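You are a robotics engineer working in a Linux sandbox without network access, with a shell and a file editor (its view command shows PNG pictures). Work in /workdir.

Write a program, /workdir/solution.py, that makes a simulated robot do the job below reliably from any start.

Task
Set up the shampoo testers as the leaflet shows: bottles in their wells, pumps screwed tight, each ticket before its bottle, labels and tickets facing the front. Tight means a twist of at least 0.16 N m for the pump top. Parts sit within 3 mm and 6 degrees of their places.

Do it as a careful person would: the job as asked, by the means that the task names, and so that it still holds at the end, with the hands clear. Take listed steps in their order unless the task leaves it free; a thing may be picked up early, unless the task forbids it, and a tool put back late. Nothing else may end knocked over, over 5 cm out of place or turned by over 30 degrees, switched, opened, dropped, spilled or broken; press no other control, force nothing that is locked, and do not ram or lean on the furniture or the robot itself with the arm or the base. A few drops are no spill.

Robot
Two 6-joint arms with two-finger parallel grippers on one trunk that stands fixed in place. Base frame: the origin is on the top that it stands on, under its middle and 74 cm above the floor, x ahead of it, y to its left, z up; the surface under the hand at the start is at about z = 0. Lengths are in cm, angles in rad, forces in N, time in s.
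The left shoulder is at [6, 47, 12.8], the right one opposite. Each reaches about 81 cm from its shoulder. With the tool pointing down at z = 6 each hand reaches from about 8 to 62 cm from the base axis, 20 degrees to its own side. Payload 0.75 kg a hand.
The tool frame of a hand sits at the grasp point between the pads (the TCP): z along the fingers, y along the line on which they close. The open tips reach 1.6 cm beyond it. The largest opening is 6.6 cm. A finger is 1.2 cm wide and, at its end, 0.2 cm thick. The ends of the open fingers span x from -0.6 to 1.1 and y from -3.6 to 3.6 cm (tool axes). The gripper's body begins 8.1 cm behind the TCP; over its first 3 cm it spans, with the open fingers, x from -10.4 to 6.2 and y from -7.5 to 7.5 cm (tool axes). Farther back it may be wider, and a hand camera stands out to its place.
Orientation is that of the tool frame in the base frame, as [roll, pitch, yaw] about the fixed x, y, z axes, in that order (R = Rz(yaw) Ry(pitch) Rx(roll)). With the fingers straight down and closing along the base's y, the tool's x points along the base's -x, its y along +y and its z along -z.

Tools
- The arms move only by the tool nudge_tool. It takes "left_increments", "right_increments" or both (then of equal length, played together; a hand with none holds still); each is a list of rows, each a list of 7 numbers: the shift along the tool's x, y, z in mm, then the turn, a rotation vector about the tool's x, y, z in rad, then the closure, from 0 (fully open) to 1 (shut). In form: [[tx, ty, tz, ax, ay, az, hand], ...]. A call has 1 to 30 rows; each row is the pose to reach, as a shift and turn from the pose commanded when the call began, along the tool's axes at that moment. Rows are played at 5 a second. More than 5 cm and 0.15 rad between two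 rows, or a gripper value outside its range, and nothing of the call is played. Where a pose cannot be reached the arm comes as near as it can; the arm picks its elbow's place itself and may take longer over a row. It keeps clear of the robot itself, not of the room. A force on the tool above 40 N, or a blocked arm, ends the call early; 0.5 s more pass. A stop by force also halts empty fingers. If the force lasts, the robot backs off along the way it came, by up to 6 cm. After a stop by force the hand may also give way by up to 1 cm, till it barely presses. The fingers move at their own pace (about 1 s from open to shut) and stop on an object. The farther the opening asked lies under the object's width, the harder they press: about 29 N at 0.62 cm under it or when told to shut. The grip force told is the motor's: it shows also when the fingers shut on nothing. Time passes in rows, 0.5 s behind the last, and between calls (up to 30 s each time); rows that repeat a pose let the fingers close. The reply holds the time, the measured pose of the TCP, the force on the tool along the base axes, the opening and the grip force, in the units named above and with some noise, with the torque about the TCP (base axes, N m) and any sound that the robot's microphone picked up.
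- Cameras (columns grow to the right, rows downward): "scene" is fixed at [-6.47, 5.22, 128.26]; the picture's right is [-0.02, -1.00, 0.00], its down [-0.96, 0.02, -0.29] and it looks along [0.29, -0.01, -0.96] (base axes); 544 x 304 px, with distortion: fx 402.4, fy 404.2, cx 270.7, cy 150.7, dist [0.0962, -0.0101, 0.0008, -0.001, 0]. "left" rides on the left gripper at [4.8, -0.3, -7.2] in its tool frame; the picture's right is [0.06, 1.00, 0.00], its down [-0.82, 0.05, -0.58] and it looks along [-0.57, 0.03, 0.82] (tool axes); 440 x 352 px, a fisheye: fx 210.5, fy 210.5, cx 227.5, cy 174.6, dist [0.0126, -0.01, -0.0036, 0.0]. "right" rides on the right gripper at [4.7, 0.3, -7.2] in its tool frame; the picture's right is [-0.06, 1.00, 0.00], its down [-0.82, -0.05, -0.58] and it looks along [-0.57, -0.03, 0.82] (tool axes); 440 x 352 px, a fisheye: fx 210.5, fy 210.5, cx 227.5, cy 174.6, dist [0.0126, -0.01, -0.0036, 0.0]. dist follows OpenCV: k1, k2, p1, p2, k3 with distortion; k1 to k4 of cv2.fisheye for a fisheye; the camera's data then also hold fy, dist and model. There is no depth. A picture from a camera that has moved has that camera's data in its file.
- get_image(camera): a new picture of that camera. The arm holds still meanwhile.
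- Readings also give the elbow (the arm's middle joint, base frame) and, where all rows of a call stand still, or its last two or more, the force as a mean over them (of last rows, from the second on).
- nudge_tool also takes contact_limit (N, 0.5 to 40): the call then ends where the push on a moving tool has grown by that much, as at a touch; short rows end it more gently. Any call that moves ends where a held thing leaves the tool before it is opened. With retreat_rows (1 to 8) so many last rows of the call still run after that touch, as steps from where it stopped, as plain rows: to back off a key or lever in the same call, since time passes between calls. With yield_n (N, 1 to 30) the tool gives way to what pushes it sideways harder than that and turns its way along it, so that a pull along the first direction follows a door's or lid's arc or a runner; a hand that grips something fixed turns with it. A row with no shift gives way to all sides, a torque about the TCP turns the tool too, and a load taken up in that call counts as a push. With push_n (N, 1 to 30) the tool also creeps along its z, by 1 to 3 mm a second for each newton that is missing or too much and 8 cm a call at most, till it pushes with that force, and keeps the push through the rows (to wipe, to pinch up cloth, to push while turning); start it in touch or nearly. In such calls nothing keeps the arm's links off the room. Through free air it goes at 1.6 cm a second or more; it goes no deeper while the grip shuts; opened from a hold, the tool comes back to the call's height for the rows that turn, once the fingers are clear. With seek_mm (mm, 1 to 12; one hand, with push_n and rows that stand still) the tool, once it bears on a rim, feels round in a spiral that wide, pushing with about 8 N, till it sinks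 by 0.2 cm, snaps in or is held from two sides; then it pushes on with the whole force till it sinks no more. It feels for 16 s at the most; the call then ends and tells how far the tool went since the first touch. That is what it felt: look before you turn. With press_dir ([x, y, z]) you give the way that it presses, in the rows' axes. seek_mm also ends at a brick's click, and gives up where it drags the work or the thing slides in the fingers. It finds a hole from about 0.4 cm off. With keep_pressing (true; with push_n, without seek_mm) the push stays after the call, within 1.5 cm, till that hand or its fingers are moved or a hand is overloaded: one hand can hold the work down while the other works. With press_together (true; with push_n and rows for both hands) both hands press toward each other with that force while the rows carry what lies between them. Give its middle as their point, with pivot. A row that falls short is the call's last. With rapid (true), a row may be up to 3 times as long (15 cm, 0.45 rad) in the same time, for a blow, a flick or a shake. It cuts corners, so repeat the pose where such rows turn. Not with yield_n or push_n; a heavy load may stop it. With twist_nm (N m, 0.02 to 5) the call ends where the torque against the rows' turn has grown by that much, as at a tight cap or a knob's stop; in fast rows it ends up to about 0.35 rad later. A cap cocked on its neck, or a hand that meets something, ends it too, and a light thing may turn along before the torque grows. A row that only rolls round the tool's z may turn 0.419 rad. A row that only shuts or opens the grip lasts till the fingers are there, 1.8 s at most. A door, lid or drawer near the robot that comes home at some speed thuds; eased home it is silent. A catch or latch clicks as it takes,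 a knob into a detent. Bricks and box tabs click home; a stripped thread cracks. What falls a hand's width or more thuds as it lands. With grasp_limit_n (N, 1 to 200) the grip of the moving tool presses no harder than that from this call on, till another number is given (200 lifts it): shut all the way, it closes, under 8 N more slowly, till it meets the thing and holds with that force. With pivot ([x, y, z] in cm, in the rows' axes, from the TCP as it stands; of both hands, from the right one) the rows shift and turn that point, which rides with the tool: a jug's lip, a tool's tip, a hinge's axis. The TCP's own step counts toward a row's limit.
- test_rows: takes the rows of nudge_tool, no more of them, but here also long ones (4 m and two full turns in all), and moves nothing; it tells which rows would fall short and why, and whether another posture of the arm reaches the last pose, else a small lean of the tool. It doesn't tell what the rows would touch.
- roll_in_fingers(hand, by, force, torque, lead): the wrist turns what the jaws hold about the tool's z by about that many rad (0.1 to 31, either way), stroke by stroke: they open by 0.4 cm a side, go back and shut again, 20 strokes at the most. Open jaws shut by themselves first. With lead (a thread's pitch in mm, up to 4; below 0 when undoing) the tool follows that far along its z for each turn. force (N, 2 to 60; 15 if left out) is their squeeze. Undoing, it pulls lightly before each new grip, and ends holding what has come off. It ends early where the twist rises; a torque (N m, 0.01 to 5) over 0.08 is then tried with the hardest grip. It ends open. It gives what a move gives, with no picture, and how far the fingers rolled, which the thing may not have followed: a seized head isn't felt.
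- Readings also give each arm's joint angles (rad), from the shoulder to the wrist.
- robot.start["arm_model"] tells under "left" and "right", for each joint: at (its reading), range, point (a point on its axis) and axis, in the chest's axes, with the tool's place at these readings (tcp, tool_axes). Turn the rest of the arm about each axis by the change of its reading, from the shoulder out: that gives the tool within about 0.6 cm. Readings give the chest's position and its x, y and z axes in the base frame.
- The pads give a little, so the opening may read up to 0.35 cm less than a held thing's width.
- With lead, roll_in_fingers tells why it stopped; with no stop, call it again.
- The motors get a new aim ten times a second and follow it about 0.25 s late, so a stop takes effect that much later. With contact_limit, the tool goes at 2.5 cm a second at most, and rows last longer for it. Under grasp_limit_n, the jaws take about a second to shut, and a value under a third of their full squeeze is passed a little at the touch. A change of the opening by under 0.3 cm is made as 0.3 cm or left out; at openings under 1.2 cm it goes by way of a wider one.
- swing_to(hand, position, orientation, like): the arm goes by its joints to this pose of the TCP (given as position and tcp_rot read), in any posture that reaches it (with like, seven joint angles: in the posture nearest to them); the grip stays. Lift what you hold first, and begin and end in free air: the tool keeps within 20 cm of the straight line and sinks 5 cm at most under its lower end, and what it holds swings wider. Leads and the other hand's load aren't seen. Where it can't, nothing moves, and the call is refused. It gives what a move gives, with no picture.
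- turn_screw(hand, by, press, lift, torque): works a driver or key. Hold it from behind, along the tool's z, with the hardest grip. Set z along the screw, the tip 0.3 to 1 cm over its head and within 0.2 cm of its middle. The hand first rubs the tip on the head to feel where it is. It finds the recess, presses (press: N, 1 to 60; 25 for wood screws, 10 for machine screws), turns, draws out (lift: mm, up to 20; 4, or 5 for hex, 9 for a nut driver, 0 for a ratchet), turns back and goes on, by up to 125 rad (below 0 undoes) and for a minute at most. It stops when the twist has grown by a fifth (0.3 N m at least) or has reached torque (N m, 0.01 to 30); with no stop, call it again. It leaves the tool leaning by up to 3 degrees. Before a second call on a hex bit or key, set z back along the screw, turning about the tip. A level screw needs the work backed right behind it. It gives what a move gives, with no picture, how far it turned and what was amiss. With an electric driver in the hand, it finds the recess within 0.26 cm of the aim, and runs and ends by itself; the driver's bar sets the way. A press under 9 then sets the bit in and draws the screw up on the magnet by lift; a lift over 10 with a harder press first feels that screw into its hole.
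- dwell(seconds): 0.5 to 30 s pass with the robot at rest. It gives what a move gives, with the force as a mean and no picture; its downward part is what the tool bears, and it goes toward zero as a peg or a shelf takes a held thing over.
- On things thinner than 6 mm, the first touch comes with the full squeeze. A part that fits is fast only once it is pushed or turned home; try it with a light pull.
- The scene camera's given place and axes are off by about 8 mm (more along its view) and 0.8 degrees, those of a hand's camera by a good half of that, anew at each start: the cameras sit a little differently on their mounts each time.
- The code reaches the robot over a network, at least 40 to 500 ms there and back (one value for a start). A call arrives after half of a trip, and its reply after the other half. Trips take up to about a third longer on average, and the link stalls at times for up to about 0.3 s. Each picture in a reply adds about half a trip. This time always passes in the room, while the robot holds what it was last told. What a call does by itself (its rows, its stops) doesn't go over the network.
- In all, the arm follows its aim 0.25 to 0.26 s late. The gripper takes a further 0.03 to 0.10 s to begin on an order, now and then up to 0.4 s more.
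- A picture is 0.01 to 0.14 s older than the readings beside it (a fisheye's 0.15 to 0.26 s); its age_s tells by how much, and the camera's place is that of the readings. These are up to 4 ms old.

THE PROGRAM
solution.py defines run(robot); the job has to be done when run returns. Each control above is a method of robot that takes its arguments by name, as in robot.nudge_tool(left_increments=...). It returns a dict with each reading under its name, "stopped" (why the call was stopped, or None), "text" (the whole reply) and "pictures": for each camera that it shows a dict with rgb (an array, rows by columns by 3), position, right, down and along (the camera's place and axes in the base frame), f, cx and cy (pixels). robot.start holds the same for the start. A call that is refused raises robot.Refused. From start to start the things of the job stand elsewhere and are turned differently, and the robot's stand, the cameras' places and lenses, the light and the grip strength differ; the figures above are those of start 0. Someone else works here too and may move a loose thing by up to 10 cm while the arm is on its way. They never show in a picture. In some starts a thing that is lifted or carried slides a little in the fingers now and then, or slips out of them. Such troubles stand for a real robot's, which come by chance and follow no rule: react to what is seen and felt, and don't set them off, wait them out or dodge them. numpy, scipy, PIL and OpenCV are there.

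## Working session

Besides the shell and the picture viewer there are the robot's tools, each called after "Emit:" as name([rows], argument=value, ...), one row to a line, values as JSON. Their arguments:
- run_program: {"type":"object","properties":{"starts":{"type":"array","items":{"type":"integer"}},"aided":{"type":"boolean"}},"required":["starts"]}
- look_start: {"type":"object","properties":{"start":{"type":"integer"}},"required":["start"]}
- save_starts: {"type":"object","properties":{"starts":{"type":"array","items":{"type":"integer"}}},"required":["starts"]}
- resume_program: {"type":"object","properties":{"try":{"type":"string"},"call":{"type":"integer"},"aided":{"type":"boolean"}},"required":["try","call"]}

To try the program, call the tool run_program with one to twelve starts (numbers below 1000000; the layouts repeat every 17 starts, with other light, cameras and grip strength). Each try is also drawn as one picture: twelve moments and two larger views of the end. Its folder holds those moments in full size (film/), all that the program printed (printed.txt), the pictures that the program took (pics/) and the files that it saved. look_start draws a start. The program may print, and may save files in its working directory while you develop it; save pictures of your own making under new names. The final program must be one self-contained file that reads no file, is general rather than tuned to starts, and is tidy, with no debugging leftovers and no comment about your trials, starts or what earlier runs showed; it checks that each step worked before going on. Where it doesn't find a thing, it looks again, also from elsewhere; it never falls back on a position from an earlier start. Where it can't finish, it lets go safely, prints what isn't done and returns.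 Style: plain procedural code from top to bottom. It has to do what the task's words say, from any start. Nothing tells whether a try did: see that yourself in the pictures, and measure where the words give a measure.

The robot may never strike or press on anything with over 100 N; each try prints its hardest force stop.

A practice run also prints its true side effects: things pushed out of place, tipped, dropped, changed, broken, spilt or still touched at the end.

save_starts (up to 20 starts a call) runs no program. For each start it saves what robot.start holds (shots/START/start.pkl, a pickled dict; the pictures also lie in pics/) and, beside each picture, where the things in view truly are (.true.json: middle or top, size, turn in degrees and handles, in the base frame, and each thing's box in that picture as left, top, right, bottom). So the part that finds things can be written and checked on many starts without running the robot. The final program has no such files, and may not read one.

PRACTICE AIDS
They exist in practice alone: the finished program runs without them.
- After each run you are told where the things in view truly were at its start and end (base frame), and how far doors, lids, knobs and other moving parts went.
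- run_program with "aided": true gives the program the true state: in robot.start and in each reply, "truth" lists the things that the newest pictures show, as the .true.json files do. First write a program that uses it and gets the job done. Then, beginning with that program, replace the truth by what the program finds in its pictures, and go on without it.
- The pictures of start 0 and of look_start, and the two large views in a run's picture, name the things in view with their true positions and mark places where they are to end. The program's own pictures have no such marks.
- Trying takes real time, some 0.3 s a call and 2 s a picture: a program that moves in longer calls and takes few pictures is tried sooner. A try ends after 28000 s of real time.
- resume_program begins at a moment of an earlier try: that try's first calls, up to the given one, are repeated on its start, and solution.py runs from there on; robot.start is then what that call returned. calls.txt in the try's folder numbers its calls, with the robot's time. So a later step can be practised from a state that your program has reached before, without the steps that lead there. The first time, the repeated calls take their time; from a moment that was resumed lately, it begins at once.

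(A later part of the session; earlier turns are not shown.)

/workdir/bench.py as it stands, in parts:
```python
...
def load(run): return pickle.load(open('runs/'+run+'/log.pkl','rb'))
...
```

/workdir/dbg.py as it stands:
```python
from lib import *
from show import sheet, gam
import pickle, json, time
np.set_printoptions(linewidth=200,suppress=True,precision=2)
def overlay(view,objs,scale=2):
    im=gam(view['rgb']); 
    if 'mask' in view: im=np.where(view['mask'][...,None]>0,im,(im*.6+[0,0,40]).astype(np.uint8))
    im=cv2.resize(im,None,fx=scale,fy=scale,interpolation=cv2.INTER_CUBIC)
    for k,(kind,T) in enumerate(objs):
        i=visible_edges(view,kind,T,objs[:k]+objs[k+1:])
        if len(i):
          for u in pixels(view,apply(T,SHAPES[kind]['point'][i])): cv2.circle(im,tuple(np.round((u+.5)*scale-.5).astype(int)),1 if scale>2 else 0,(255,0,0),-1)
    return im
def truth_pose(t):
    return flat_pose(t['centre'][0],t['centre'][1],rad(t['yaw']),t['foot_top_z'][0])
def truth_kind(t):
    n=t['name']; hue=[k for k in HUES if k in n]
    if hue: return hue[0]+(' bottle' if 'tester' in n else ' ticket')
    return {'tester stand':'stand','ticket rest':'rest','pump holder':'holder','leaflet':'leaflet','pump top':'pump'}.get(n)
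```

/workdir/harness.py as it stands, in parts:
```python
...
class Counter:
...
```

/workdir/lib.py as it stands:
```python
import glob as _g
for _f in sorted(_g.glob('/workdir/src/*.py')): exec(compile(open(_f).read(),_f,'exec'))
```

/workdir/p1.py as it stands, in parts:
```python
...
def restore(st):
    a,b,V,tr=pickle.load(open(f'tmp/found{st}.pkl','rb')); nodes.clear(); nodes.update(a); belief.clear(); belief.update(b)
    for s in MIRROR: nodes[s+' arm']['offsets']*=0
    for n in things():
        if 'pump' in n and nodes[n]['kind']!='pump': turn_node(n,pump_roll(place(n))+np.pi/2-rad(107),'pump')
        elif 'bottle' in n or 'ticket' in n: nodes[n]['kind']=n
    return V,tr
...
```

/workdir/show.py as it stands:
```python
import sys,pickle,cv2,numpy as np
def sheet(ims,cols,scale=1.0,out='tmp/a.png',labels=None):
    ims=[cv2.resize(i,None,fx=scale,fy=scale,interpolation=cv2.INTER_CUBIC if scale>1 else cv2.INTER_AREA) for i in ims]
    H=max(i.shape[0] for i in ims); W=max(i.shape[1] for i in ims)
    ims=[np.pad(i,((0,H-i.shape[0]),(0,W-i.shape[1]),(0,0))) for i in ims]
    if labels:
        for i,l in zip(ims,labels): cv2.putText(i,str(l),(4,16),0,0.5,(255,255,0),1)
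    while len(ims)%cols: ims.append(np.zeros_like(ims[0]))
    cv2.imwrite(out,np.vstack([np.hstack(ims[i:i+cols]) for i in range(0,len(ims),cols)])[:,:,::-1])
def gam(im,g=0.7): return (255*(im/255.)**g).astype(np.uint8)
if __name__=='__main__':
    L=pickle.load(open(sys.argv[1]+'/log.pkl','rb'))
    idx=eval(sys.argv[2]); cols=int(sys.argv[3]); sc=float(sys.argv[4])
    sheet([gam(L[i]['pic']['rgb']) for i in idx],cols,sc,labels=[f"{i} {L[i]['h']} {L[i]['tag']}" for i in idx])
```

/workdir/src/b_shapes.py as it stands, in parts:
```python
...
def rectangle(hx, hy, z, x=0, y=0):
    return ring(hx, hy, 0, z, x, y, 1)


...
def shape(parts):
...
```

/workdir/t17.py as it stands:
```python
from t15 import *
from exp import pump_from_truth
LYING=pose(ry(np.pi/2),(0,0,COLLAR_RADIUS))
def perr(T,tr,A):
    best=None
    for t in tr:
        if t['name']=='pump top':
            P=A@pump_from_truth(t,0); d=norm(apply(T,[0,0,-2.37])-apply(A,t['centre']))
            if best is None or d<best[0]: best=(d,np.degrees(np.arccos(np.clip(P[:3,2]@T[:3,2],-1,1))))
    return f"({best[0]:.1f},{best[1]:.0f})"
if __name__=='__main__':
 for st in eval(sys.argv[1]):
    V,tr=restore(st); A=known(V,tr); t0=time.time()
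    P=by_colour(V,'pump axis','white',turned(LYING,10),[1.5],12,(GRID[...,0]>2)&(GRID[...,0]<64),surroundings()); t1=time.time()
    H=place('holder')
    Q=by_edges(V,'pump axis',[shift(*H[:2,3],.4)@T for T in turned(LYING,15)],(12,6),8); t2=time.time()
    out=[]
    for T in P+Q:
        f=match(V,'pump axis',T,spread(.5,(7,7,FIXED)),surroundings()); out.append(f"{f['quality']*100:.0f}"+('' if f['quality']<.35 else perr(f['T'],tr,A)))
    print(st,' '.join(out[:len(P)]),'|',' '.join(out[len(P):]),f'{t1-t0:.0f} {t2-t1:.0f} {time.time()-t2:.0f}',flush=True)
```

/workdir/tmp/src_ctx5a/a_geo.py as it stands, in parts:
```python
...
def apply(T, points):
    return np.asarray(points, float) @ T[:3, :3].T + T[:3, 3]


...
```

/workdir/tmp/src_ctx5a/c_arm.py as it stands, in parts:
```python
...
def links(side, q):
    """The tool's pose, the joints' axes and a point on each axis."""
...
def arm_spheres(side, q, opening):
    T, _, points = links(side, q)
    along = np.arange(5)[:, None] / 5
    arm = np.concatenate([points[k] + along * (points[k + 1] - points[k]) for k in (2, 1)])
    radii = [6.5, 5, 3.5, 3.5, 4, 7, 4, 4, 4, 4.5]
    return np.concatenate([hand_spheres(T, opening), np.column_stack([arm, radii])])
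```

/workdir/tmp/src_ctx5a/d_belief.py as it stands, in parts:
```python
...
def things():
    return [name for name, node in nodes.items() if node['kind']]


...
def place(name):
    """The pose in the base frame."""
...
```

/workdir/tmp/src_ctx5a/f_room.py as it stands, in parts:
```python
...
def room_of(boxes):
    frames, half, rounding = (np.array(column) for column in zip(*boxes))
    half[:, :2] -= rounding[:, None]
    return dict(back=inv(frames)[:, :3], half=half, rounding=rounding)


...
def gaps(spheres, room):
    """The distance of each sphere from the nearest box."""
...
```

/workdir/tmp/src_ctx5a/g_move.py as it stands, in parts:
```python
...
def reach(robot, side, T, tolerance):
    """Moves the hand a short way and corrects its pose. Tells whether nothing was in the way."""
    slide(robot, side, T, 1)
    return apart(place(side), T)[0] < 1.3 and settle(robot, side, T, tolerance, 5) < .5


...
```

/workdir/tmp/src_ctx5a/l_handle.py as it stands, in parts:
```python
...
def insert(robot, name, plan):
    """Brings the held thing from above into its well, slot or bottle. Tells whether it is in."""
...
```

```bash
cd /workdir && cat src/l_handle.py src/m_screw.py src/z_run.py harness.py
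```

```text
# ---------------------------------------------------------------- picking up and putting down

GRIP_FORCE = 20
INSIDE = {'bottle': 1.7, 'ticket': .9, 'pump': 1.2}
GRIP_PLAY = spread(.15, (2, 4, 2))
SEAT_PLAY = {'bottle': spread((.12, .12, .05), (.7, .7, 2.5)), 'pump': spread((.1, .1, .3), (1.5, 1.5, 4)),
             'ticket': spread((.12, .05, .05), (2, .7, 1))}


def grasp_pose(name, plan):
    """The pose of the tool for the planned grasp. A pump's roll plays no part in it."""
    T = place(name)
    if 'pump' in name:
        T = T @ pose(rz(pump_roll(T) - pump_roll(plan['start'])))
    return T @ plan['grasp']['T']


def back_off(robot, side, distance=APPROACH):
    slide(robot, side, place(side) @ shift(z=-distance))


def let_go(robot, side, opening):
    """Opens the fingers and draws the hand back. What it held has to be looked for again."""
    name = load_of(side)
    relax(robot, side)
    set_opening(robot, side, opening)
    if name:
        lose(name)
    back_off(robot, side)


def pick_up(robot, name, plan):
    """Tells whether the thing is now in the hand and lifted."""
    side, grasp = plan['side'], plan['grasp']
    planned = grasp_pose(name, plan)
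    set_opening(robot, side, grasp['opening'])
    if not travel(robot, side, planned @ shift(z=-APPROACH)):
        return False
    for back, tolerance in ((2.6, .3), (0, .16)):
        if not look(robot, side, [name])['found'] and back:
            lose(name)
            return False
        distance, angle = apart(planned, grasp_pose(name, plan))
        if (distance > 1 or angle > .2
                or not reach(robot, side, grasp_pose(name, plan) @ shift(z=-back), tolerance)):
            slide(robot, side, planned @ shift(z=-APPROACH))
            return False
    opening = set_opening(robot, side, 0, grasp_limit_n=GRIP_FORCE)[side + '_opening']
    if abs(opening - grasp['width']) > .5:
        let_go(robot, side, grasp['opening'])
        lose(name)
        return False
    A = adjoint(inv(relative(name, side)))
    attach(name, side, A @ GRIP_PLAY @ A.T)
    low = place(side)
    slide(robot, side, shift(z=LIFT[family(name)]) @ low)
    if is_held(side, plan) and look(robot, side, [name], .4)['found']:
        return True
    if is_held(side, plan):
        slide(robot, side, low, 1)
    let_go(robot, side, grasp['opening'])
    return False


def is_held(side, plan):
    return nodes[side + ' arm']['opening'] > max(plan['grasp']['width'] - .9, .06)


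def tool_over(name, plan, height):
    """The pose of the tool that holds the thing this high over its next place."""
    T = place(plan['support']) @ plan['to']
    if 'pump' in name:
        T = T @ pose(rz(yaw_of(plan['grasp']['T'] @ nodes[name]['T'])))
    return shift(z=height) @ T @ inv(nodes[name]['T'])


def height_over(name, plan):
    return (place(name) - place(plan['support']) @ plan['to'])[2, 3]


def line_up(robot, name, plan, height):
    """Corrects the pose of the held thing over its place by sight."""
    side, names = plan['side'], [name] + [plan['support']] * bool(plan['support'])
    for _ in range(2):
        loosen(name, spread(.05, 1))
        look(robot, side, names, .4)
        reach(robot, side, tool_over(name, plan, height), .1)


def lower(robot, name, plan, height):
    """Lowers the held thing, aiming a little deeper. Tells whether it has come down that far."""
    slide(robot, plan['side'], tool_over(name, plan, height - .4), .7)
    return height_over(name, plan) < height + .45


def feel_in(robot, side):
    """Lets the held thing feel for its hole while pressing lightly downwards."""
    relax(robot, side)
    down = place(side)[:3, :3].T @ [0, 0, -1]
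    send(robot, side, [hands[side]['command']] * 3, push_n=6, seek_mm=3, press_dir=down.tolist())
    get_in_step(robot, side)


def insert(robot, name, plan):
    """Brings the held thing from above into its well, slot or bottle. Tells whether it is in."""
    side, kind = plan['side'], family(name)
    for attempt in range(3):
        line_up(robot, name, plan, ENTRY[kind] - .4)
        if kind == 'pump' and lower(robot, name, plan, 3.4):
            line_up(robot, name, plan, 3)
        if not is_held(side, plan):
            break
        if height_over(name, plan) < 4.5:
            if not lower(robot, name, plan, INSIDE[kind]) and attempt:
                feel_in(robot, side)
            if height_over(name, plan) < INSIDE[kind] + .45:
                return True
        slide(robot, side, tool_over(name, plan, ENTRY[kind]), 1)
    return False


def put_down(robot, name, plan):
    """Carries the held thing to its next place and lets go. Tells whether that went through."""
    side, kind, support = plan['side'], family(name), plan['support']
    upright = kind == 'bottle' and place(name)[2, 2] > .9
    above = tool_over(name, plan, (ENTRY if support else LIFT)[kind])
    if not travel(robot, side, above, upright=upright) or not is_held(side, plan):
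        return False
    if not support:
        line_up(robot, name, plan, LIFT[kind] - .4)
    elif not insert(robot, name, plan):
        return False
    lower(robot, name, plan, 0)
    relax(robot, side)
    set_opening(robot, side, plan['grasp']['opening'])
    if support:
        seat(name, support, plan['to'])
    else:
        attach(name, None, spread(.15, 2))
    back_off(robot, side)
    if not look(robot, side, [name], .45)['found']:
        lose(name)
    return True


def seat(name, support, T):
    """From now on the thing is believed to sit there, with the play that it has."""
    if 'pump' in name:
        T = flat_pose(0, 0, yaw_of(relative(name, support)), T[2, 3] + .25)
        nodes[name].update(screwed=0, tight=False)
    add_node(name, T, SEAT_PLAY[family(name)], support, nodes[name]['kind'])


def is_in_place(name, support, goal):
    if not is_known(name) or nodes[name]['parent'] != support:
        return False
    T = relative(name, support)
    if 'pump' in name:
        return norm(T[:2, 3]) < .5 and T[2, 3] < goal[2, 3] + 1 and T[2, 2] > .97
    distance, angle = apart(T, goal)
    return distance < .5 and angle < rad(8)


def move(robot, name, plan):
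    """One planned move. If the thing cannot be put down as planned, it goes back."""
    back = dict(plan, support=nodes[name]['parent'], to=nodes[name]['T'])
    if pick_up(robot, name, plan) and not put_down(robot, name, plan):
        if not is_held(plan['side'], plan) or not put_down(robot, name, back):
            let_go(robot, plan['side'], plan['grasp']['opening'])


def put_in_place(robot, name, support, goals):
    """Brings a thing to one of the goals, given in the frame of its support."""
    for _ in range(10):
        if not locate(robot, name):
            return False
        if is_in_place(name, support, goals[0]):
            return True
        plan = plan_move(name, [place(support) @ goal for goal in goals])
        if plan is None:
            return False
        under = support if plan['final'] else 'rest' if 'ticket' in name else None
        plan.update(start=place(name), support=under, to=inv(place(under)) @ plan['to'])
        move(robot, name, plan)
    return is_in_place(name, support, goals[0])


# ---------------------------------------------------------------- screwing the pumps on
# The fingers take the collar from above, with the nozzle between them. Turns count clockwise.

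SEATED, THREAD = 9.8, 4 * np.pi
COLLAR_GRIP, OVER_NOZZLE, SCREW_OPENING = 2.1, 3.8, 4.8
ROLL_RANGE, LONGEST_ROLL, BENT_ELBOW = 2.65, 3.3, .56
BINDING, TIGHT = .13, .22


def over_pump(side, pump, height, roll):
    """The tool on the pump's axis with this roll of the wrist; it leans if it has to."""
    point = place(pump)[:3, 3] + [0, 0, COLLAR_GRIP + height]
    axis = unit(np.cross([0, 0, 1], SHOULDER[side] - point))
    for lean in rad(np.arange(0, 18, .25)):
        q = joints_for(side, pose(turn(lean * axis) @ DOWN, point))
        if q[2] > BENT_ELBOW:
            break
    q[5] = MIRROR[side] * roll
    return forward(side, q) @ nodes[side]['T']


def roll_of(side):
    return MIRROR[side] * true_joints(side)[5]


def grip_roll(side, pump):
    """The roll that has the nozzle between the fingers and leaves the most room to turn."""
    x, y = (inv(over_pump(side, pump, 0, 0)) @ place(pump))[:2, 1]
    return max((np.arctan2(y, x) + ROLL_RANGE + .15) % np.pi - .15, 0) - ROLL_RANGE


def turn_pump(pump, angle):
    turn_node(pump, -angle, 'pump')
    nodes[pump]['screwed'] += angle


def see_nozzle(robot, side, pump):
    """From straight above, the nozzle shows white on the dark stand. Tells whether it did."""
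    poses = sorted(viewpoints(side, apply(place(pump), [0, 0, 3]), 18, 6),
                   key=lambda T: norm(inverse(side, T) - true_joints(side)))
    if not any(travel(robot, side, T) for T in poses[:4]):
        return False
    nodes[pump]['kind'] = 'pump axis'
    view = look(robot, side, [nodes[pump]['parent'], pump], .45)
    angles = rad(np.arange(-180, 180, 3))
    nozzle = apply(front_face(0), patch_of((-.25, .25), 3.1, (1.9, 2.6)))
    rays = np.array([apply(place(pump) @ pose(rz(-a)), nozzle) for a in angles])
    white = sample(view['image'].min(2), pixels(view, rays)).mean(1)
    best = angles[white.argmax()]
    elsewhere = white[abs(wrap(angles - best)) > .5].max()
    belief['nz'] = (white.max(), elsewhere, np.degrees(best))
    seen = len(view['found']) == 2 and white.max() > 1.3 * elsewhere
    turn_pump(pump, best * seen)
    return seen


def grip_collar(robot, side, pump):
    """Tells whether the fingers have come down round the pump and hold its collar."""
    roll = grip_roll(side, pump)
    if not travel(robot, side, over_pump(side, pump, OVER_NOZZLE, roll)):
        return False
    look(robot, side, [nodes[pump]['parent'], pump], .45)
    if all(reach(robot, side, over_pump(side, pump, height, roll), tolerance)
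           for height, tolerance in ((OVER_NOZZLE - .6, .4), (0, .18))):
        reply = set_opening(robot, side, 0, grasp_limit_n=200)
        if abs(reply[side + '_opening'] - 2 * COLLAR_RADIUS) < .35:
            return True
    leave_collar(robot, side, pump)
    return False


def leave_collar(robot, side, pump):
    relax(robot, side)
    set_opening(robot, side, SCREW_OPENING)
    loosen(pump, spread((.05, .05, .2), 1))
    loosen(nodes[pump]['parent'], spread((.1, .1, FIXED), (.5, .5, 3)))
    slide(robot, side, over_pump(side, pump, OVER_NOZZLE, roll_of(side)))


def roll_hand(robot, side, angle, speed, twist):
    """Turns the hand about its own axis, bearing down a little. Tells whether the twist rose."""
    T = forward(side, true_joints(side))
    path = [inverse(side, shift(z=-.1 * a) @ T @ pose(rz(a))) for a in np.linspace(0, angle, 12)]
    return bool(play(robot, side, path, speed, driven=0, twist_nm=twist)['stopped'])


def screw(robot, side, pump):
    """One stroke: briskly till the thread binds, then slowly. Tells whether it ended tight."""
    start = roll_of(side)
    tight = (roll_hand(robot, side, min(ROLL_RANGE - .2 - start, LONGEST_ROLL), 4.2, BINDING)
             and roll_hand(robot, side, np.clip(ROLL_RANGE - roll_of(side), 0, 1.2), 1.5, TIGHT)
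             and nodes[pump]['screwed'] + roll_of(side) - start > THREAD - 1.5)
    if tight:
        roll_hand(robot, side, min(ROLL_RANGE + .1 - roll_of(side), .25), .8, 1.5 * TIGHT)
    turn_pump(pump, roll_of(side) - start)
    return tight


def square_up(robot, side, pump):
    """Screwing turns the bottle in its well; it is turned back by the pump, which takes no force."""
    bottle = nodes[pump]['parent']
    for _ in range(3):
        loosen(bottle, spread((.05, .05, FIXED), (.5, .5, 3)))
        look(robot, side, [bottle], .45)
        askew = yaw_of(nodes[bottle]['T'])
        if abs(askew) < rad(1.2):
            break
        roll_hand(robot, side, np.clip(askew, -.12, .12), .8, BINDING)
        turn_node(bottle, -np.clip(askew, -.12, .12), bottle)


def tighten(robot, pump):
    """Screws a seated pump tight and leaves its bottle square. Tells whether both are so."""
    side = min(MIRROR, key=lambda s: norm(SHOULDER[s] - place(pump)[:3, 3]))
    node, misses = nodes[pump], 0
    set_opening(robot, side, SCREW_OPENING)
    for _ in range(14):
        if not see_nozzle(robot, side, pump):
            misses += 1
            if misses == 3:
                break
        elif node['tight'] and abs(yaw_of(nodes[node['parent']]['T'])) < rad(3):
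            return True
        elif grip_collar(robot, side, pump):
            node['tight'] = node['tight'] or screw(robot, side, pump)
            if node['tight']:
                square_up(robot, side, pump)
            leave_collar(robot, side, pump)
    return False


# ---------------------------------------------------------------- the job

def do_steps(robot, order):
    """Works through the leaflet's steps. Returns the first that could not be done, or None."""
    columns = {hue: (k - 1) * WELL_PITCH for k, hue in enumerate(order)}
    for hue, x in columns.items():
        if not put_in_place(robot, hue + ' bottle', 'stand', [shift(x, WELL_Y, WELL_FLOOR)]):
            return f'putting the {hue} bottle into its well'
    for hue, pump in zip(order, PUMPS):
        if not put_in_place(robot, pump, hue + ' bottle', turned(shift(z=SEATED), 15)):
            return f'putting a pump on the {hue} bottle'
        if not tighten(robot, pump):
            return f'screwing the pump of the {hue} bottle tight'
    for hue, x in columns.items():
        if not put_in_place(robot, hue + ' ticket', 'stand', [shift(x, SLOT_Y, SLOT_FLOOR)]):
            return f'putting the {hue} ticket into its slot'
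    return None


def run(robot):
    begin_belief(robot.start)
    begin_hands(robot.start)
    belief['clutter'] = UNSEEN_ROOM
    for side in MIRROR:
        get_in_step(robot, side)
        park(robot, side)
    order = explore(robot)
    undone = do_steps(robot, order) if order else 'finding the stand and reading the leaflet'
    for side in MIRROR:
        park(robot, side)
    print(f'Not done: {undone}, and all later steps.' if undone else 'The testers are set up.')
"""dev only: tracing, view log, checkpoints round the clean sources"""
import lib, pickle, time, functools, traceback
from lib import *
from dbg import truth_kind
np.set_printoptions(linewidth=200,suppress=True,precision=2)
LOG=[]; SETTLES=[]; S=dict(depth=0,robot=None)
class Counter:
    def __init__(s,robot,n=0): s.r=robot; s.n=n; s.start=robot.start; s.Refused=robot.Refused; s.truth={}; S['robot']=s
    def __getattr__(s,k):
        f=getattr(s.r,k)
        def g(**kw):
            out=f(**kw); s.n+=1
            if out.get('truth'): s.truth=out['truth']
            if out.get('stopped') and 'torque grew' not in out['stopped']: say('STOP',k,out['stopped'])
            for l in out['text'].split('\n'):
                if 'sound' in l or 'heard' in l or 'seek' in l or 'felt' in l: say('TEXT',l)
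            return out
        return g
def say(*a): print(f"{S['robot'].n:4d} {belief.get('reply',{}).get('clock',0):5.0f} "+' '*S['depth'],*a,flush=True)
def brief(x):
    if isinstance(x,str): return x
    if isinstance(x,(bool,np.bool_)) or x is None: return str(x)
    if isinstance(x,(float,np.floating,int)): return f'{x:.2f}'
    if isinstance(x,tuple) and all(isinstance(y,str) for y in x): return str(x)
    if isinstance(x,dict) and 'grasp' in x:
        G=x['grasp']['T']; return f"<{x['side']} tilt{np.degrees(np.arccos(-G[2,2])):.0f} w{x['grasp']['width']:.1f} c{x['cost']:.1f} {'final' if x['final'] else x['to'][:2,3]}>"
    return ''
def trace(name,before=True,args=True):
    f=getattr(lib,name)
    @functools.wraps(f)
    def g(*a,**k):
        text=name+' '+' '.join(filter(None,map(brief,a if args else a[:2])))
        if before: say(text); S['depth']+=1
        t=time.process_time()
        try: r=f(*a,**k)
        finally:
            if before: S['depth']-=1
        t=time.process_time()-t
        if not before or r is False or r is None and name=='plan_move': say(text if not before else name,'->',brief(r),f'({t:.0f}s)' if t>3 and not before else '')
        return r
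    setattr(lib,name,g)
def true_rel(name,to='stand'):
    T={}
    for t in S['robot'].truth or []:
        k=truth_kind(t)
        if k and k!='pump': R=rz(rad(t['yaw'])); T[k]=(pose(R,t['centre']),t['tilt'],t['foot_top_z'])
    if name in T and to in T:
        X=inv(T[to][0])@T[name][0]; return f"true[{X[0,3]:.2f} {X[1,3]:.2f} foot{T[name][2][0]} yaw{np.degrees(yaw_of(X)):.0f} tilt{T[name][1]}]"
    return ''
_track=lib.track
def track_(view,name,*a,**k):
    before=relative(name,nodes[name]['parent']); fit=_track(view,name,*a,**k); d=pose_step(inv(before)@relative(name,nodes[name]['parent']))
    view.setdefault('log',[]).append(f"{name[:8]}:{fit['quality']*100:.0f}/{fit['amount']:.0f}"+('' if fit['good'] else '!')+(f"~{norm(d[:3]):.1f},{np.degrees(norm(d[3:])):.0f}" if norm(d[:3])>.15 or norm(d[3:])>.04 else ''))
    return fit
lib.track=track_
_look=lib.look
def look_(robot,side,names,*a,**k):
    v=_look(robot,side,names,*a,**k); LOG.append(dict(h=side,pic={k:v[k] for k in('rgb','f','fy','cx','cy','dist','model')},pose=v['pose'],tag=str(robot.n),objs=surroundings(),mask=v['mask']))
    n=names[0] if names else None; extra=''
    if n and is_known(n) and nodes[n]['parent'] not in (None,'rest'):
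        to=nodes[n]['parent'] if 'pump' in n and 'bottle' in nodes[n]['parent'] else 'stand'; X=relative(n,to)
        if norm(X[:2,3])<16: extra=f"est[{X[0,3]:.2f} {X[1,3]:.2f} {X[2,3]:.2f} yaw{np.degrees(yaw_of(X)):.0f} tilt{np.degrees(np.arccos(min(X[2,2],1))):.0f}] "+true_rel(n)
    say(f'look#{len(LOG)-1}',*v.get('log',[]),extra); return v
lib.look=look_
_settle=lib.settle
def settle_(robot,side,T,*a,**k):
    n=robot.n; e=_settle(robot,side,T,*a,**k); SETTLES.append((e,robot.n-n,true_joints(side)[2]))
    if e>.25: say(f'settle {e:.2f}',pose_step(inv(T)@place(side))[:3])
    return e
lib.settle=settle_
def st(side,tag=''):
    r=belief['reply']; say(tag,'p',place(side)[:3,3],'F',np.array(r[side+'_force']),'M',np.array(r[side+'_wrist_torque']),'open',r[side+'_opening'],'g',r[side+'_gripper_force'])
def checkpoint(tag,**extra):
    pickle.dump((S['robot'].n,nodes,belief,hands,extra),open(f'cp_{tag}.pkl','wb')); say('checkpoint',tag)
def restore(robot,path):
    n,a,b,c,extra=pickle.load(open(path,'rb')); nodes.clear(); nodes.update(a); belief.clear(); belief.update(b); hands.clear(); hands.update(c); [h.setdefault('friction',FRICTION) for h in hands.values()]; robot.n=n; return extra
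MOVES=[]
_send=lib.send
def send_(robot,side,commands,**o):
    import inspect
    e=dict(n=robot.n,side=side,before=nodes[side+' arm']['read'].copy(),last=inverse(side,hands[side]['command']),cmd=[inverse(side,T) for T in commands],way=hands[side]['way'].copy(),bias=hands[side]['bias'].copy(),o=o,who=[f.function for f in inspect.stack()[1:5]],load=load_of(side))
    r=_send(robot,side,commands,**o); e.update(after=inverse(side,reading(r,side)),stopped=r['stopped'],F=r[side+'_force'],sag=sag(side,true_joints(side))); MOVES.append(e); return r
lib.send=send_
def save(): A=np.array(SETTLES+[(0,0,0)]); print('settles',len(A),'err pct',np.percentile(A[:,0],[50,75,90,100]),'calls',A[:,1].mean().round(1),{s:(hands[s]['friction']*1000).round() for s in hands}); pickle.dump(LOG,open('log.pkl','wb')); pickle.dump(MOVES,open('moves.pkl','wb'))
for n in ('explore','pick_up','put_down','put_in_place','study','let_go','feel_in','tighten'):
    if hasattr(lib,n): trace(n)
for n in ('plan_move','lose','find','read_leaflet'): trace(n,False)
for n in ('insert','locate'): pass
_lower=lib.lower
def lower_(robot,name,plan,h):
    r=_lower(robot,name,plan,h); say(f'lower {h} ->',r,f'{height_over(name,plan):.2f}','Fz',belief['reply'][plan['side']+'_force'][2]); return r
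lib.lower=lower_
_roll=lib.roll_hand
def roll_(robot,side,angle,speed,twist):
    q=roll_of(side); r=_roll(robot,side,angle,speed,twist); R=belief['reply']; say(f"roll {angle:.2f}@{twist:.2f} did {roll_of(side)-q:.2f} {r} z{place(side)[2,3]:.2f} Mz{R[side+'_wrist_torque'][2]} open{R[side+'_opening']} g{R[side+'_gripper_force']}"); return r
lib.roll_hand=roll_
_sn=lib.see_nozzle
def sn_(robot,side,pump):
    r=_sn(robot,side,pump); T=nodes[pump]['T']; say('see_nozzle',r,np.array(belief.get('nz')),T[:3,3],f'yaw{np.degrees(yaw_of(T)):.0f} sum{nodes[pump]["screwed"]:.1f}',true_pump(pump)); return r
lib.see_nozzle=sn_
def true_pump(name):
    p=place(name)[:3,3]; c=[t for t in S['robot'].truth or [] if truth_kind(t)=='pump' and norm(np.array(t['centre'][:2])-p[:2])<2.5]
    s=[t for t in S['robot'].truth or [] if truth_kind(t)=='stand']
    return f"true[yaw{(c[0]['yaw']-s[0]['yaw']+180)%360-180:.0f} top{c[0]['foot_top_z'][1]} tilt{c[0]['tilt']}]" if c and s else ''
_go=lib.go_to
def go_(robot,side,T,**k):
    r=_go(robot,side,T,**k)
    e=apart(place(side),T)[0]
    if r and e>.6: say(f'go_to off {e:.2f}',pose_step(inv(T)@place(side))[:3])
    if not r: say('go_to failed',side,T[:3,3],'q',joints_for(side,T))
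    return r
lib.go_to=go_

def verdict(robot):
    robot.get_image(camera='scene'); T={}; pumps=[]
    for t in robot.truth or []:
        k=truth_kind(t)
        if k=='pump': pumps.append(t)
        elif k: T[k]=t
    if 'stand' not in T: return
    B=inv(flat_pose(*T['stand']['centre'][:2],rad(T['stand']['yaw']))); ok=True; out=[]
    for k,h in enumerate(('fig','olive','almond')):
        for part,goal in ((' bottle',[(k-1)*9.5,1.75,6.1]),(' ticket',[(k-1)*9.5,-4.65,4.2])):
            t=T.get(h+part)
            if not t: ok=False; out.append(h+part+' unseen'); continue
            d=norm(apply(B,t['centre'])-goal); y=(t['yaw']-T['stand']['yaw']+180)%360-180
            good=d<.33 and abs(y)<5.5 and t['tilt']<5.5; ok&=good; out.append(f"{h[0]}{part[1]} {d:.1f}/{y:.0f}/{t['tilt']}"+'!'*(not good))
        top=[p['foot_top_z'][1] for p in pumps if norm(apply(B,p['centre'])[:2]-[(k-1)*9.5,1.75])<1.3]
        good=bool(top) and 13.2<top[0]<13.46; ok&=good; out.append(f"{h[0]}p {top[0] if top else None}"+'!'*(not good))
    print('VERDICT','OK' if ok else 'FAIL',f"{belief['reply']['clock']:.0f}s {robot.n} calls",' '.join(out))
def main(robot,f,n=0):
    robot=Counter(robot,n)
    try: f(robot)
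    except Exception: traceback.print_exc(file=__import__('sys').stdout)
    try: verdict(robot)
    finally: save(); print('\n'*1500)

def auto_checkpoint(name):
    f=getattr(lib,name)
    def g(robot,*a,**k):
        pickle.dump((robot.n,nodes,belief,hands,{}),open(f'cp_{robot.n}.pkl','wb')); return f(robot,*a,**k)
    setattr(lib,name,g)
for n in ('put_in_place','tighten','move'): auto_checkpoint(n)
def resume(path):
    def f(robot):
        restore(robot,path); say('resumed',lib.do_steps(robot,('fig','olive','almond')))
        for side in MIRROR: park(robot,side)
    return f
```

```bash
cd /workdir && cat p1.py && ls tmp | head -80 && grep -h "roll 3.30" runs/03[5-7]*/printed.txt | head -3; python - <<'E'
import pickle,numpy as np
d=pickle.load(open('tmp/reach.pkl','rb'))
print(type(d),len(d)); print(d[0] if isinstance(d,list) else d.keys())
E
```

```text
"""offline planner test on the found beliefs"""
import lib,sys
from dbg import *
def restore(st):
    a,b,V,tr=pickle.load(open(f'tmp/found{st}.pkl','rb')); nodes.clear(); nodes.update(a); belief.clear(); belief.update(b)
    for s in MIRROR: nodes[s+' arm']['offsets']*=0
    for n in things():
        if 'pump' in n and nodes[n]['kind']!='pump': turn_node(n,pump_roll(place(n))+np.pi/2-rad(107),'pump')
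        elif 'bottle' in n or 'ticket' in n: nodes[n]['kind']=n
    return V,tr
def brief(x):
    if x is None: return 'NONE'
    G=x['grasp']['T']; return f"{x['side'][0]}{np.degrees(np.arccos(-G[2,2])):.0f}w{x['grasp']['width']:.1f}c{x['cost']:.1f}"+('' if x['final'] else '>')
def follow(name,support,goals):
    out=[]
    for _ in range(4):
        plan=plan_move(name,[place(support)@g for g in goals]); out.append(brief(plan))
        if not plan: break
        add_node(name,plan['to'],spread(.1,1),None,nodes[name]['kind'])
        if plan['final']: break
    return ''.join(out)
if __name__=='__main__':
  for st in eval(sys.argv[1]):
    restore(st); t=time.time(); out=[]
    for k,h in enumerate(HUES): add_node(h+' bottle',shift((k-1)*9.5,WELL_Y,WELL_FLOOR),spread(.1,1),'stand',h+' bottle')
    for h,p in zip(HUES,PUMPS): out.append(follow(p,h+' bottle',turned(shift(z=SEATED),15)))
    print(st-17,' | '.join(out),round(time.time()-t),flush=True)
C006.pkl
a.png
b.png
ba.pkl
ba2.pkl
ba3.pkl
cal17.pkl
cal18.pkl
cal19.pkl
cal20.pkl
cal21.pkl
cal22.pkl
cal23.pkl
cal24.pkl
cal25.pkl
cal26.pkl
cal27.pkl
cal28.pkl
cal29.pkl
cal30.pkl
cal31.pkl
cal32.pkl
found17.pkl
found18.pkl
found19.pkl
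found20.pkl
found21.pkl
found22.pkl
found23.pkl
found24.pkl
found25.pkl
found26.pkl
found27.pkl
found28.pkl
found29.pkl
found30.pkl
found31.pkl
found32.pkl
m0.png
m1.png
m2.png
o1
o1.txt
o2
o2.txt
p0.txt
p1.txt
reach.pkl
sol_full.py
src_ctx3
src_ctx5a
 277   502   roll 3.30@0.13 did 3.29 False z12.57 Mz0.09 open3.0 g20.9
 292   535   roll 3.30@0.13 did 3.30 False z12.71 Mz0.05 open3.02 g21.3
 309   570   roll 3.30@0.13 did 3.30 False z12.64 Mz0.08 open3.02 g21.2
<class 'tuple'> 2Traceback (most recent call last):
  File "<stdin>", line 3, in <module>
AttributeError: 'tuple' object has no attribute 'keys'
```

```bash
cd /workdir && cat t20.py && cat sv.py && cat dbg.py && cat lib.py && ls shots | head -40
```

```text
from t17 import *
ims=[]
for st in eval(sys.argv[1]):
    s,L,tr=load(st); begin_belief(s); V=views_of(L); t0=time.time(); out=[]
    T={truth_kind(t):t for t in tr}
    find_stand(V)
    for n in ('rest','holder','leaflet'): find_fixture(V,n)
    out.append(str([n for n in ('stand','rest','holder','leaflet') if not is_known(n)])+''.join(h[0] for h in read_leaflet(V) or 'N')+'%.1f %.1f'%belief['lf'])
    for h in HUES: find_bottle(V,h); find_ticket(V,h)
    for n in [h+k for k in (' bottle',' ticket') for h in HUES]:
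        ok=find_label(V,n); e=rel_err(place(n),T[n],tr); bad=abs(wrap(yaw_of(place(n))-rad(T[n]['yaw'])))>.1
        out.append(''.join(f'{9*p:.0f}' for p in sorted(belief['plain']))+('?' if not ok else 'WRONG'+e if bad else ''))
    belief['pq']=[]; find_pumps(V,PUMPS) if len(sys.argv)>2 else 0; A=place('stand')@inv(truth_pose(T['stand']))
    for n,q in zip(PUMPS,belief['pq']):
        ok=find_nozzle(V,n); out.append(f"{q*100:.0f}{perr(place(n),tr,A)} {belief['nz'][0]*100:.0f}/{belief['nz'][1]*100:.0f}"+(f" r{np.degrees(wrap(pump_roll(place(n))+np.pi/2)):.0f}" if ok else '?'))
    map_clutter(V)
    print(st,'|'.join(out),round(time.time()-t0),flush=True)
    if len(sys.argv)>2: pickle.dump((nodes,belief,V,tr),open(f'tmp/found{st}.pkl','wb'))
from dbg import *
import glob
def load(st):
    s,L=pickle.load(open(sorted(glob.glob(f'/workdir/runs/02[4-9]_start{st}/survey.pkl'))[-1],'rb'))
    seen={}
    for e in L:
        for t in e['truth']: seen[(t['name'],tuple(np.round(t['centre'],0)))]=t
    return s,L,list(seen.values())
from lib import *
from show import sheet, gam
import pickle, json, time
np.set_printoptions(linewidth=200,suppress=True,precision=2)
def overlay(view,objs,scale=2):
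    im=gam(view['rgb']); 
    if 'mask' in view: im=np.where(view['mask'][...,None]>0,im,(im*.6+[0,0,40]).astype(np.uint8))
    im=cv2.resize(im,None,fx=scale,fy=scale,interpolation=cv2.INTER_CUBIC)
    for k,(kind,T) in enumerate(objs):
        i=visible_edges(view,kind,T,objs[:k]+objs[k+1:])
        if len(i):
          for u in pixels(view,apply(T,SHAPES[kind]['point'][i])): cv2.circle(im,tuple(np.round((u+.5)*scale-.5).astype(int)),1 if scale>2 else 0,(255,0,0),-1)
    return im
def truth_pose(t):
    return flat_pose(t['centre'][0],t['centre'][1],rad(t['yaw']),t['foot_top_z'][0])
def truth_kind(t):
    n=t['name']; hue=[k for k in HUES if k in n]
    if hue: return hue[0]+(' bottle' if 'tester' in n else ' ticket')
    return {'tester stand':'stand','ticket rest':'rest','pump holder':'holder','leaflet':'leaflet','pump top':'pump'}.get(n)
import glob as _g
for _f in sorted(_g.glob('/workdir/src/*.py')): exec(compile(open(_f).read(),_f,'exec'))
0
1
10
11
12
13
14
15
16
2
3
33
4
5
6
7
8
9
```

```bash
cd /workdir && python - <<'E'
import pickle,numpy as np
from lib import *
np.set_printoptions(linewidth=200,suppress=True,precision=2)
d=pickle.load(open('tmp/reach.pkl','rb'))
for x in d: print(type(x),len(x),x[0])
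E
ls runs/037* | head -30; grep -n "Refused" -B25 runs/036_start36/printed.txt | grep -v '^[0-9]*-$' | tail -32
```

```text
<class 'numpy.ndarray'> 6 0.1378970546041642
<class 'list'> 700 (array([ 1.66, -0.52,  2.85, -0.86,  0.57, -1.23]), 'right hand would fall short: row 26, 27, 28 (row 26: joint 6 at its end (1 is at the shoulder); short by 0.4 cm and 0.96 rad; no clear posture reaches the last pose from here; it does with the tool turned by [-0.07, -0.209, -0.14] rad about the base axes)')
calls.txt
film
film.png
pics
printed.txt
solution.py
51-    view = look_from_elsewhere(robot, middle_of(name), views, [name])
52-  File "/workdir/src/k_look.py", line 82, in look_from_elsewhere
53-    if travel(robot, side, T, speed=4):
54-       ~~~~~~^^^^^^^^^^^^^^^^^^^^^^^^^
55-  File "/workdir/src/g_move.py", line 158, in travel
56-    return park(robot, OTHER[side]) and go_to(robot, side, T, **options)
57-                                        ~~~~~^^^^^^^^^^^^^^^^^^^^^^^^^^^
58-  File "/workdir/harness.py", line 107, in go_
59-    r=_go(robot,side,T,**k)
60-  File "/workdir/src/g_move.py", line 144, in go_to
61-    if path is None or play(robot, side, path, speed)['stopped']:
62-                       ~~~~^^^^^^^^^^^^^^^^^^^^^^^^^^
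63-  File "/workdir/src/g_move.py", line 75, in play
64-    return send(robot, side, commands + commands[-1:] * 2, **options)
65-  File "/workdir/harness.py", line 82, in send_
66-    r=_send(robot,side,commands,**o); e.update(after=inverse(side,reading(r,side)),stopped=r['stopped'],F=r[side+'_force'],sag=sag(side,true_joints(side))); MOVES.append(e); return r
67-  File "/workdir/src/g_move.py", line 43, in send
68-    reply = note(robot.nudge_tool(**{side + '_increments': rows}, **options))
69-                 ~~~~~~~~~~~~~~~~^^^^^^^^^^^^^^^^^^^^^^^^^^^^^^^^^^^^^^^^^^^
70-  File "/workdir/harness.py", line 12, in g
71-    out=f(**kw); s.n+=1
74-           ~~~~~~~~~~~~^^
77:Refused: row 10 steps farther than a row can; nothing moved
```

```bash
cd /workdir && python - <<'E'
import pickle,numpy as np,re,collections
from lib import *
np.set_printoptions(linewidth=200,suppress=True,precision=2)
q0,d=pickle.load(open('tmp/reach.pkl','rb'))
c=collections.Counter(re.sub(r'[-\d.]+','N',t)[:200] for q,t in d)
for k,v in c.most_common(14): print(v,k)
E
```

```text
552 every row is in reach
16 right hand would fall short: row N (row N: the arm would meet the robot's body; short by N cm and N rad; no clear posture reaches the last pose from here; it does with the tool turned by [N, N, N] rad
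9 right hand would fall short: row N, N (row N: the arm would meet the robot's body; short by N cm and N rad; no clear posture reaches the last pose from here; it does with the tool turned by [N, N, N] 
8 right hand would fall short: row N (row N: joint N at its end (N is at the shoulder); short by N cm and N rad; another posture of the arm reaches the last pose)
7 right hand would fall short: row N, N, N, N, N, N, N (row N: joint N at its end (N is at the shoulder); short by N cm and N rad; another posture of the arm reaches the last pose)
7 right hand would fall short: row N, N (row N: joint N at its end (N is at the shoulder); short by N cm and N rad; another posture of the arm reaches the last pose)
6 right hand would fall short: row N, N, N, N, N (row N: joint N at its end (N is at the shoulder); short by N cm and N rad; another posture of the arm reaches the last pose)
6 right hand would fall short: row N, N, N, N, N, N (row N: joint N at its end (N is at the shoulder); short by N cm and N rad; another posture of the arm reaches the last pose)
5 right hand would fall short: row N, N, N, N (row N: joint N at its end (N is at the shoulder); short by N cm and N rad; another posture of the arm reaches the last pose)
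5 right hand would fall short: row N, N, N, N, N (row N: the arm would meet the robot's body; short by N cm and N rad; no clear posture reaches the last pose from here)
4 right hand would fall short: row N (row N: the arm can't take that pose from this posture; short by N cm and N rad; another posture of the arm reaches the last pose)
4 right hand would fall short: row N, N, N, N, N, N, N, N (row N: joint N at its end (N is at the shoulder); short by N cm and N rad; another posture of the arm reaches the last pose)
3 right hand would fall short: row N, N, N (row N: joint N at its end (N is at the shoulder); short by N cm and N rad; another posture of the arm reaches the last pose)
3 right hand would fall short: row N, N, N, N (row N: the arm can't take that pose from this posture; short by N cm and N rad; another posture of the arm reaches the last pose)
```

```bash
cd /workdir && cat > /tmp/r1.py <<'E'
import pickle,numpy as np,re,collections,sys
sys.path.insert(0,'/workdir')
from lib import *
np.set_printoptions(linewidth=200,suppress=True,precision=2)
q0,d=pickle.load(open('tmp/reach.pkl','rb'))
own=room_of(ROBOT_BOXES)
rows=[]
for q,t in d:
    bad='no clear posture' in t or "meet the robot" in t
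    ok=t.startswith('every')
    if not(bad or ok): continue
    T,_,P=links('right',q); S=arm_spheres('right',q,6.6); H=S[:-10]; 
    base=gaps(np.r_[H,S[-10:-5]],room_of(ROBOT_BOXES[2:])).min(); trunk=gaps(S,room_of(ROBOT_BOXES[:2])).min()
    a,b=P[1],P[2]; s=np.clip((H[:,:3]-a)@(b-a)/((b-a)@(b-a)),0,1); up=(norm(H[:,:3]-a-s[:,None]*(b-a),axis=1)-H[:,3]).min()
    a,b=P[2],P[2]+.7*(P[3]-P[2]); s=np.clip((H[:,:3]-a)@(b-a)/((b-a)@(b-a)),0,1); fo=(norm(H[:-2,:3]-a-s[:-2,None]*(b-a),axis=1)-H[:-2,3]).min()
    rows.append((bad,base,trunk,up,fo,*q,'meet' in t))
R=np.array(rows,float)
for name,f in [('old',lambda r:r[:,1]>.4),('new',lambda r:(r[:,1]>4.5)&(r[:,3]>9)&(r[:,7]<2.72)&(r[:,6]>-1.3)),('b',lambda r:(r[:,1]>4)&(r[:,3]>8)&(r[:,7]<2.75)&(r[:,6]>-1.3)),('c',lambda r:(r[:,1]>4.5)&(r[:,7]<2.72)&(r[:,6]>-1.3)),('d',lambda r:(r[:,1]>3)&(r[:,3]>7)&(r[:,7]<2.72)&(r[:,6]>-1.3))]:
    m=f(R); print(name,'bad pass',int((m&(R[:,0]>0)).sum()),'of',int(R[:,0].sum()),'good pass',int((m&(R[:,0]==0)).sum()),'of',int((R[:,0]==0).sum()))
print(R[(R[:,0]>0)&(R[:,7]<2.72)&(R[:,6]>-1.3)])
E
python /tmp/r1.py
```

```text
old bad pass 78 of 84 good pass 552 of 552
new bad pass 0 of 84 good pass 377 of 552
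b bad pass 0 of 84 good pass 399 of 552
c bad pass 5 of 84 good pass 400 of 552
d bad pass 3 of 84 good pass 394 of 552
[[ 1.    1.28 22.64  2.98  6.65  1.35 -0.48  2.63 -0.16  1.86 -2.03  1.  ]
 [ 1.    5.64 35.6   7.01  1.58 -0.49  0.12  2.5   0.64  2.09  2.72  1.  ]
 [ 1.    3.1  31.22 -0.2   6.75  1.65 -1.24  2.71 -0.25  1.98 -0.74  1.  ]
 [ 1.    3.26 35.5   4.84  8.6  -0.22 -0.29  2.52 -0.24  1.69 -0.93  1.  ]
 [ 1.    2.15 19.44  6.36  7.19  1.34  0.15  2.65 -0.62  1.82  1.69  1.  ]
 [ 1.    0.65 17.35  9.44  9.45  1.97 -0.12  2.56 -0.28  1.27  2.46  1.  ]
 [ 1.    1.7  35.6  -0.06  5.57 -0.52 -0.11  2.68  0.11  2.02  1.59  1.  ]
 [ 1.    3.6  35.6  10.84  9.34 -0.9   0.    2.46  0.41  1.45 -2.01  1.  ]
 [ 1.    8.02 25.49  5.18  5.65  1.46 -0.8   2.44 -0.27  2.01 -1.59  1.  ]
 [ 1.    2.25 26.59  9.99  9.25  0.51  0.11  2.5   0.51  1.61 -0.56  1.  ]
 [ 1.    2.96 33.89  8.16  9.5  -0.35 -0.4   2.58 -0.27  1.41 -2.15  1.  ]
 [ 1.    3.01 28.13  0.55  5.69  0.17 -0.89  2.67  0.17  2.01 -1.62  1.  ]
 [ 1.   -0.42 32.75  1.69  7.    0.15  0.06  2.62 -0.24  1.88 -1.29  1.  ]
 [ 1.    6.12 17.04  4.53  6.75 -0.98 -1.1   2.65  0.55  1.83 -2.14  1.  ]
 [ 1.    5.87 33.25  5.36  6.56  0.56 -0.15  2.57 -0.6   2.03 -0.26  1.  ]
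 [ 1.    3.64 28.69 11.37  9.44  0.32 -0.05  2.41  0.25  1.45 -1.89  1.  ]
 [ 1.    3.99 30.98  3.72  5.69  1.88 -1.06  2.65 -0.36  1.98 -2.08  1.  ]
 [ 1.    2.15 35.6  10.91  8.47 -0.55  0.25  2.28  0.01  1.67 -1.34  1.  ]
 [ 1.    6.38 23.75  2.41  5.98  1.16 -0.72  2.52  0.04  2.07 -0.94  1.  ]
 [ 1.    4.   35.6   4.36  6.04  0.36 -0.37  2.55 -0.3   1.97  1.48  1.  ]
 [ 1.    0.1  35.52  4.82  8.96 -0.88 -0.23  2.58  0.2   1.68 -0.01  1.  ]]
```

```bash
cd /workdir && cat > topview.py <<'E'
from p1 import *
def draw(extra=(),s=6,x0=0,x1=62,y0=-45,y1=50):
    im=np.full((int((x1-x0)*s),int((y1-y0)*s),3),255,np.uint8)
    px=lambda P:np.c_[(y1-P[:,1])*s,(x1-P[:,0])*s].astype(np.int32)
    for n in sorted(things(),key=lambda n:'pump' in n):
        col=(200,0,0) if 'pump' in n else (0,140,0) if 'bottle' in n else (0,0,200) if n=='holder' else (90,90,90)
        for L,half,r in SHAPES[nodes[n]['kind']]['boxes']:
            C=np.array([[a,b,c] for a in(-1,1) for b in(-1,1) for c in(-1,1)])*half
            cv2.polylines(im,[cv2.convexHull(px(apply(place(n)@L,C)))],True,col,1,cv2.LINE_AA)
        if 'pump' in n: cv2.putText(im,n[-1],tuple(px(place(n)[None,:3,3])[0]+[8,-8]),0,.4,(0,0,0),1)
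    for L,half,r in belief['clutter']+ROBOT_BOXES:
        C=np.array([[a,b,c] for a in(-1,1) for b in(-1,1) for c in(-1,1)])*half
        cv2.polylines(im,[cv2.convexHull(px(apply(L,C)))],True,(200,200,0),1)
    return im
if __name__=='__main__':
    ims=[]
    for st in eval(sys.argv[1]):
        restore(st); im=draw(s=5); cv2.putText(im,str(st-17),(5,20),0,.7,(0,0,0),2); cv2.rectangle(im,(0,0),im.shape[1::-1],(0,0,0),1); ims.append(im)
    while len(ims)%4: ims.append(0*ims[0])
    cv2.imwrite('tmp/a.png',np.vstack([np.hstack(ims[k:k+4]) for k in range(0,len(ims),4)])[...,::-1])
E
python topview.py "range(17,33)"
```

```text
(no output)
```

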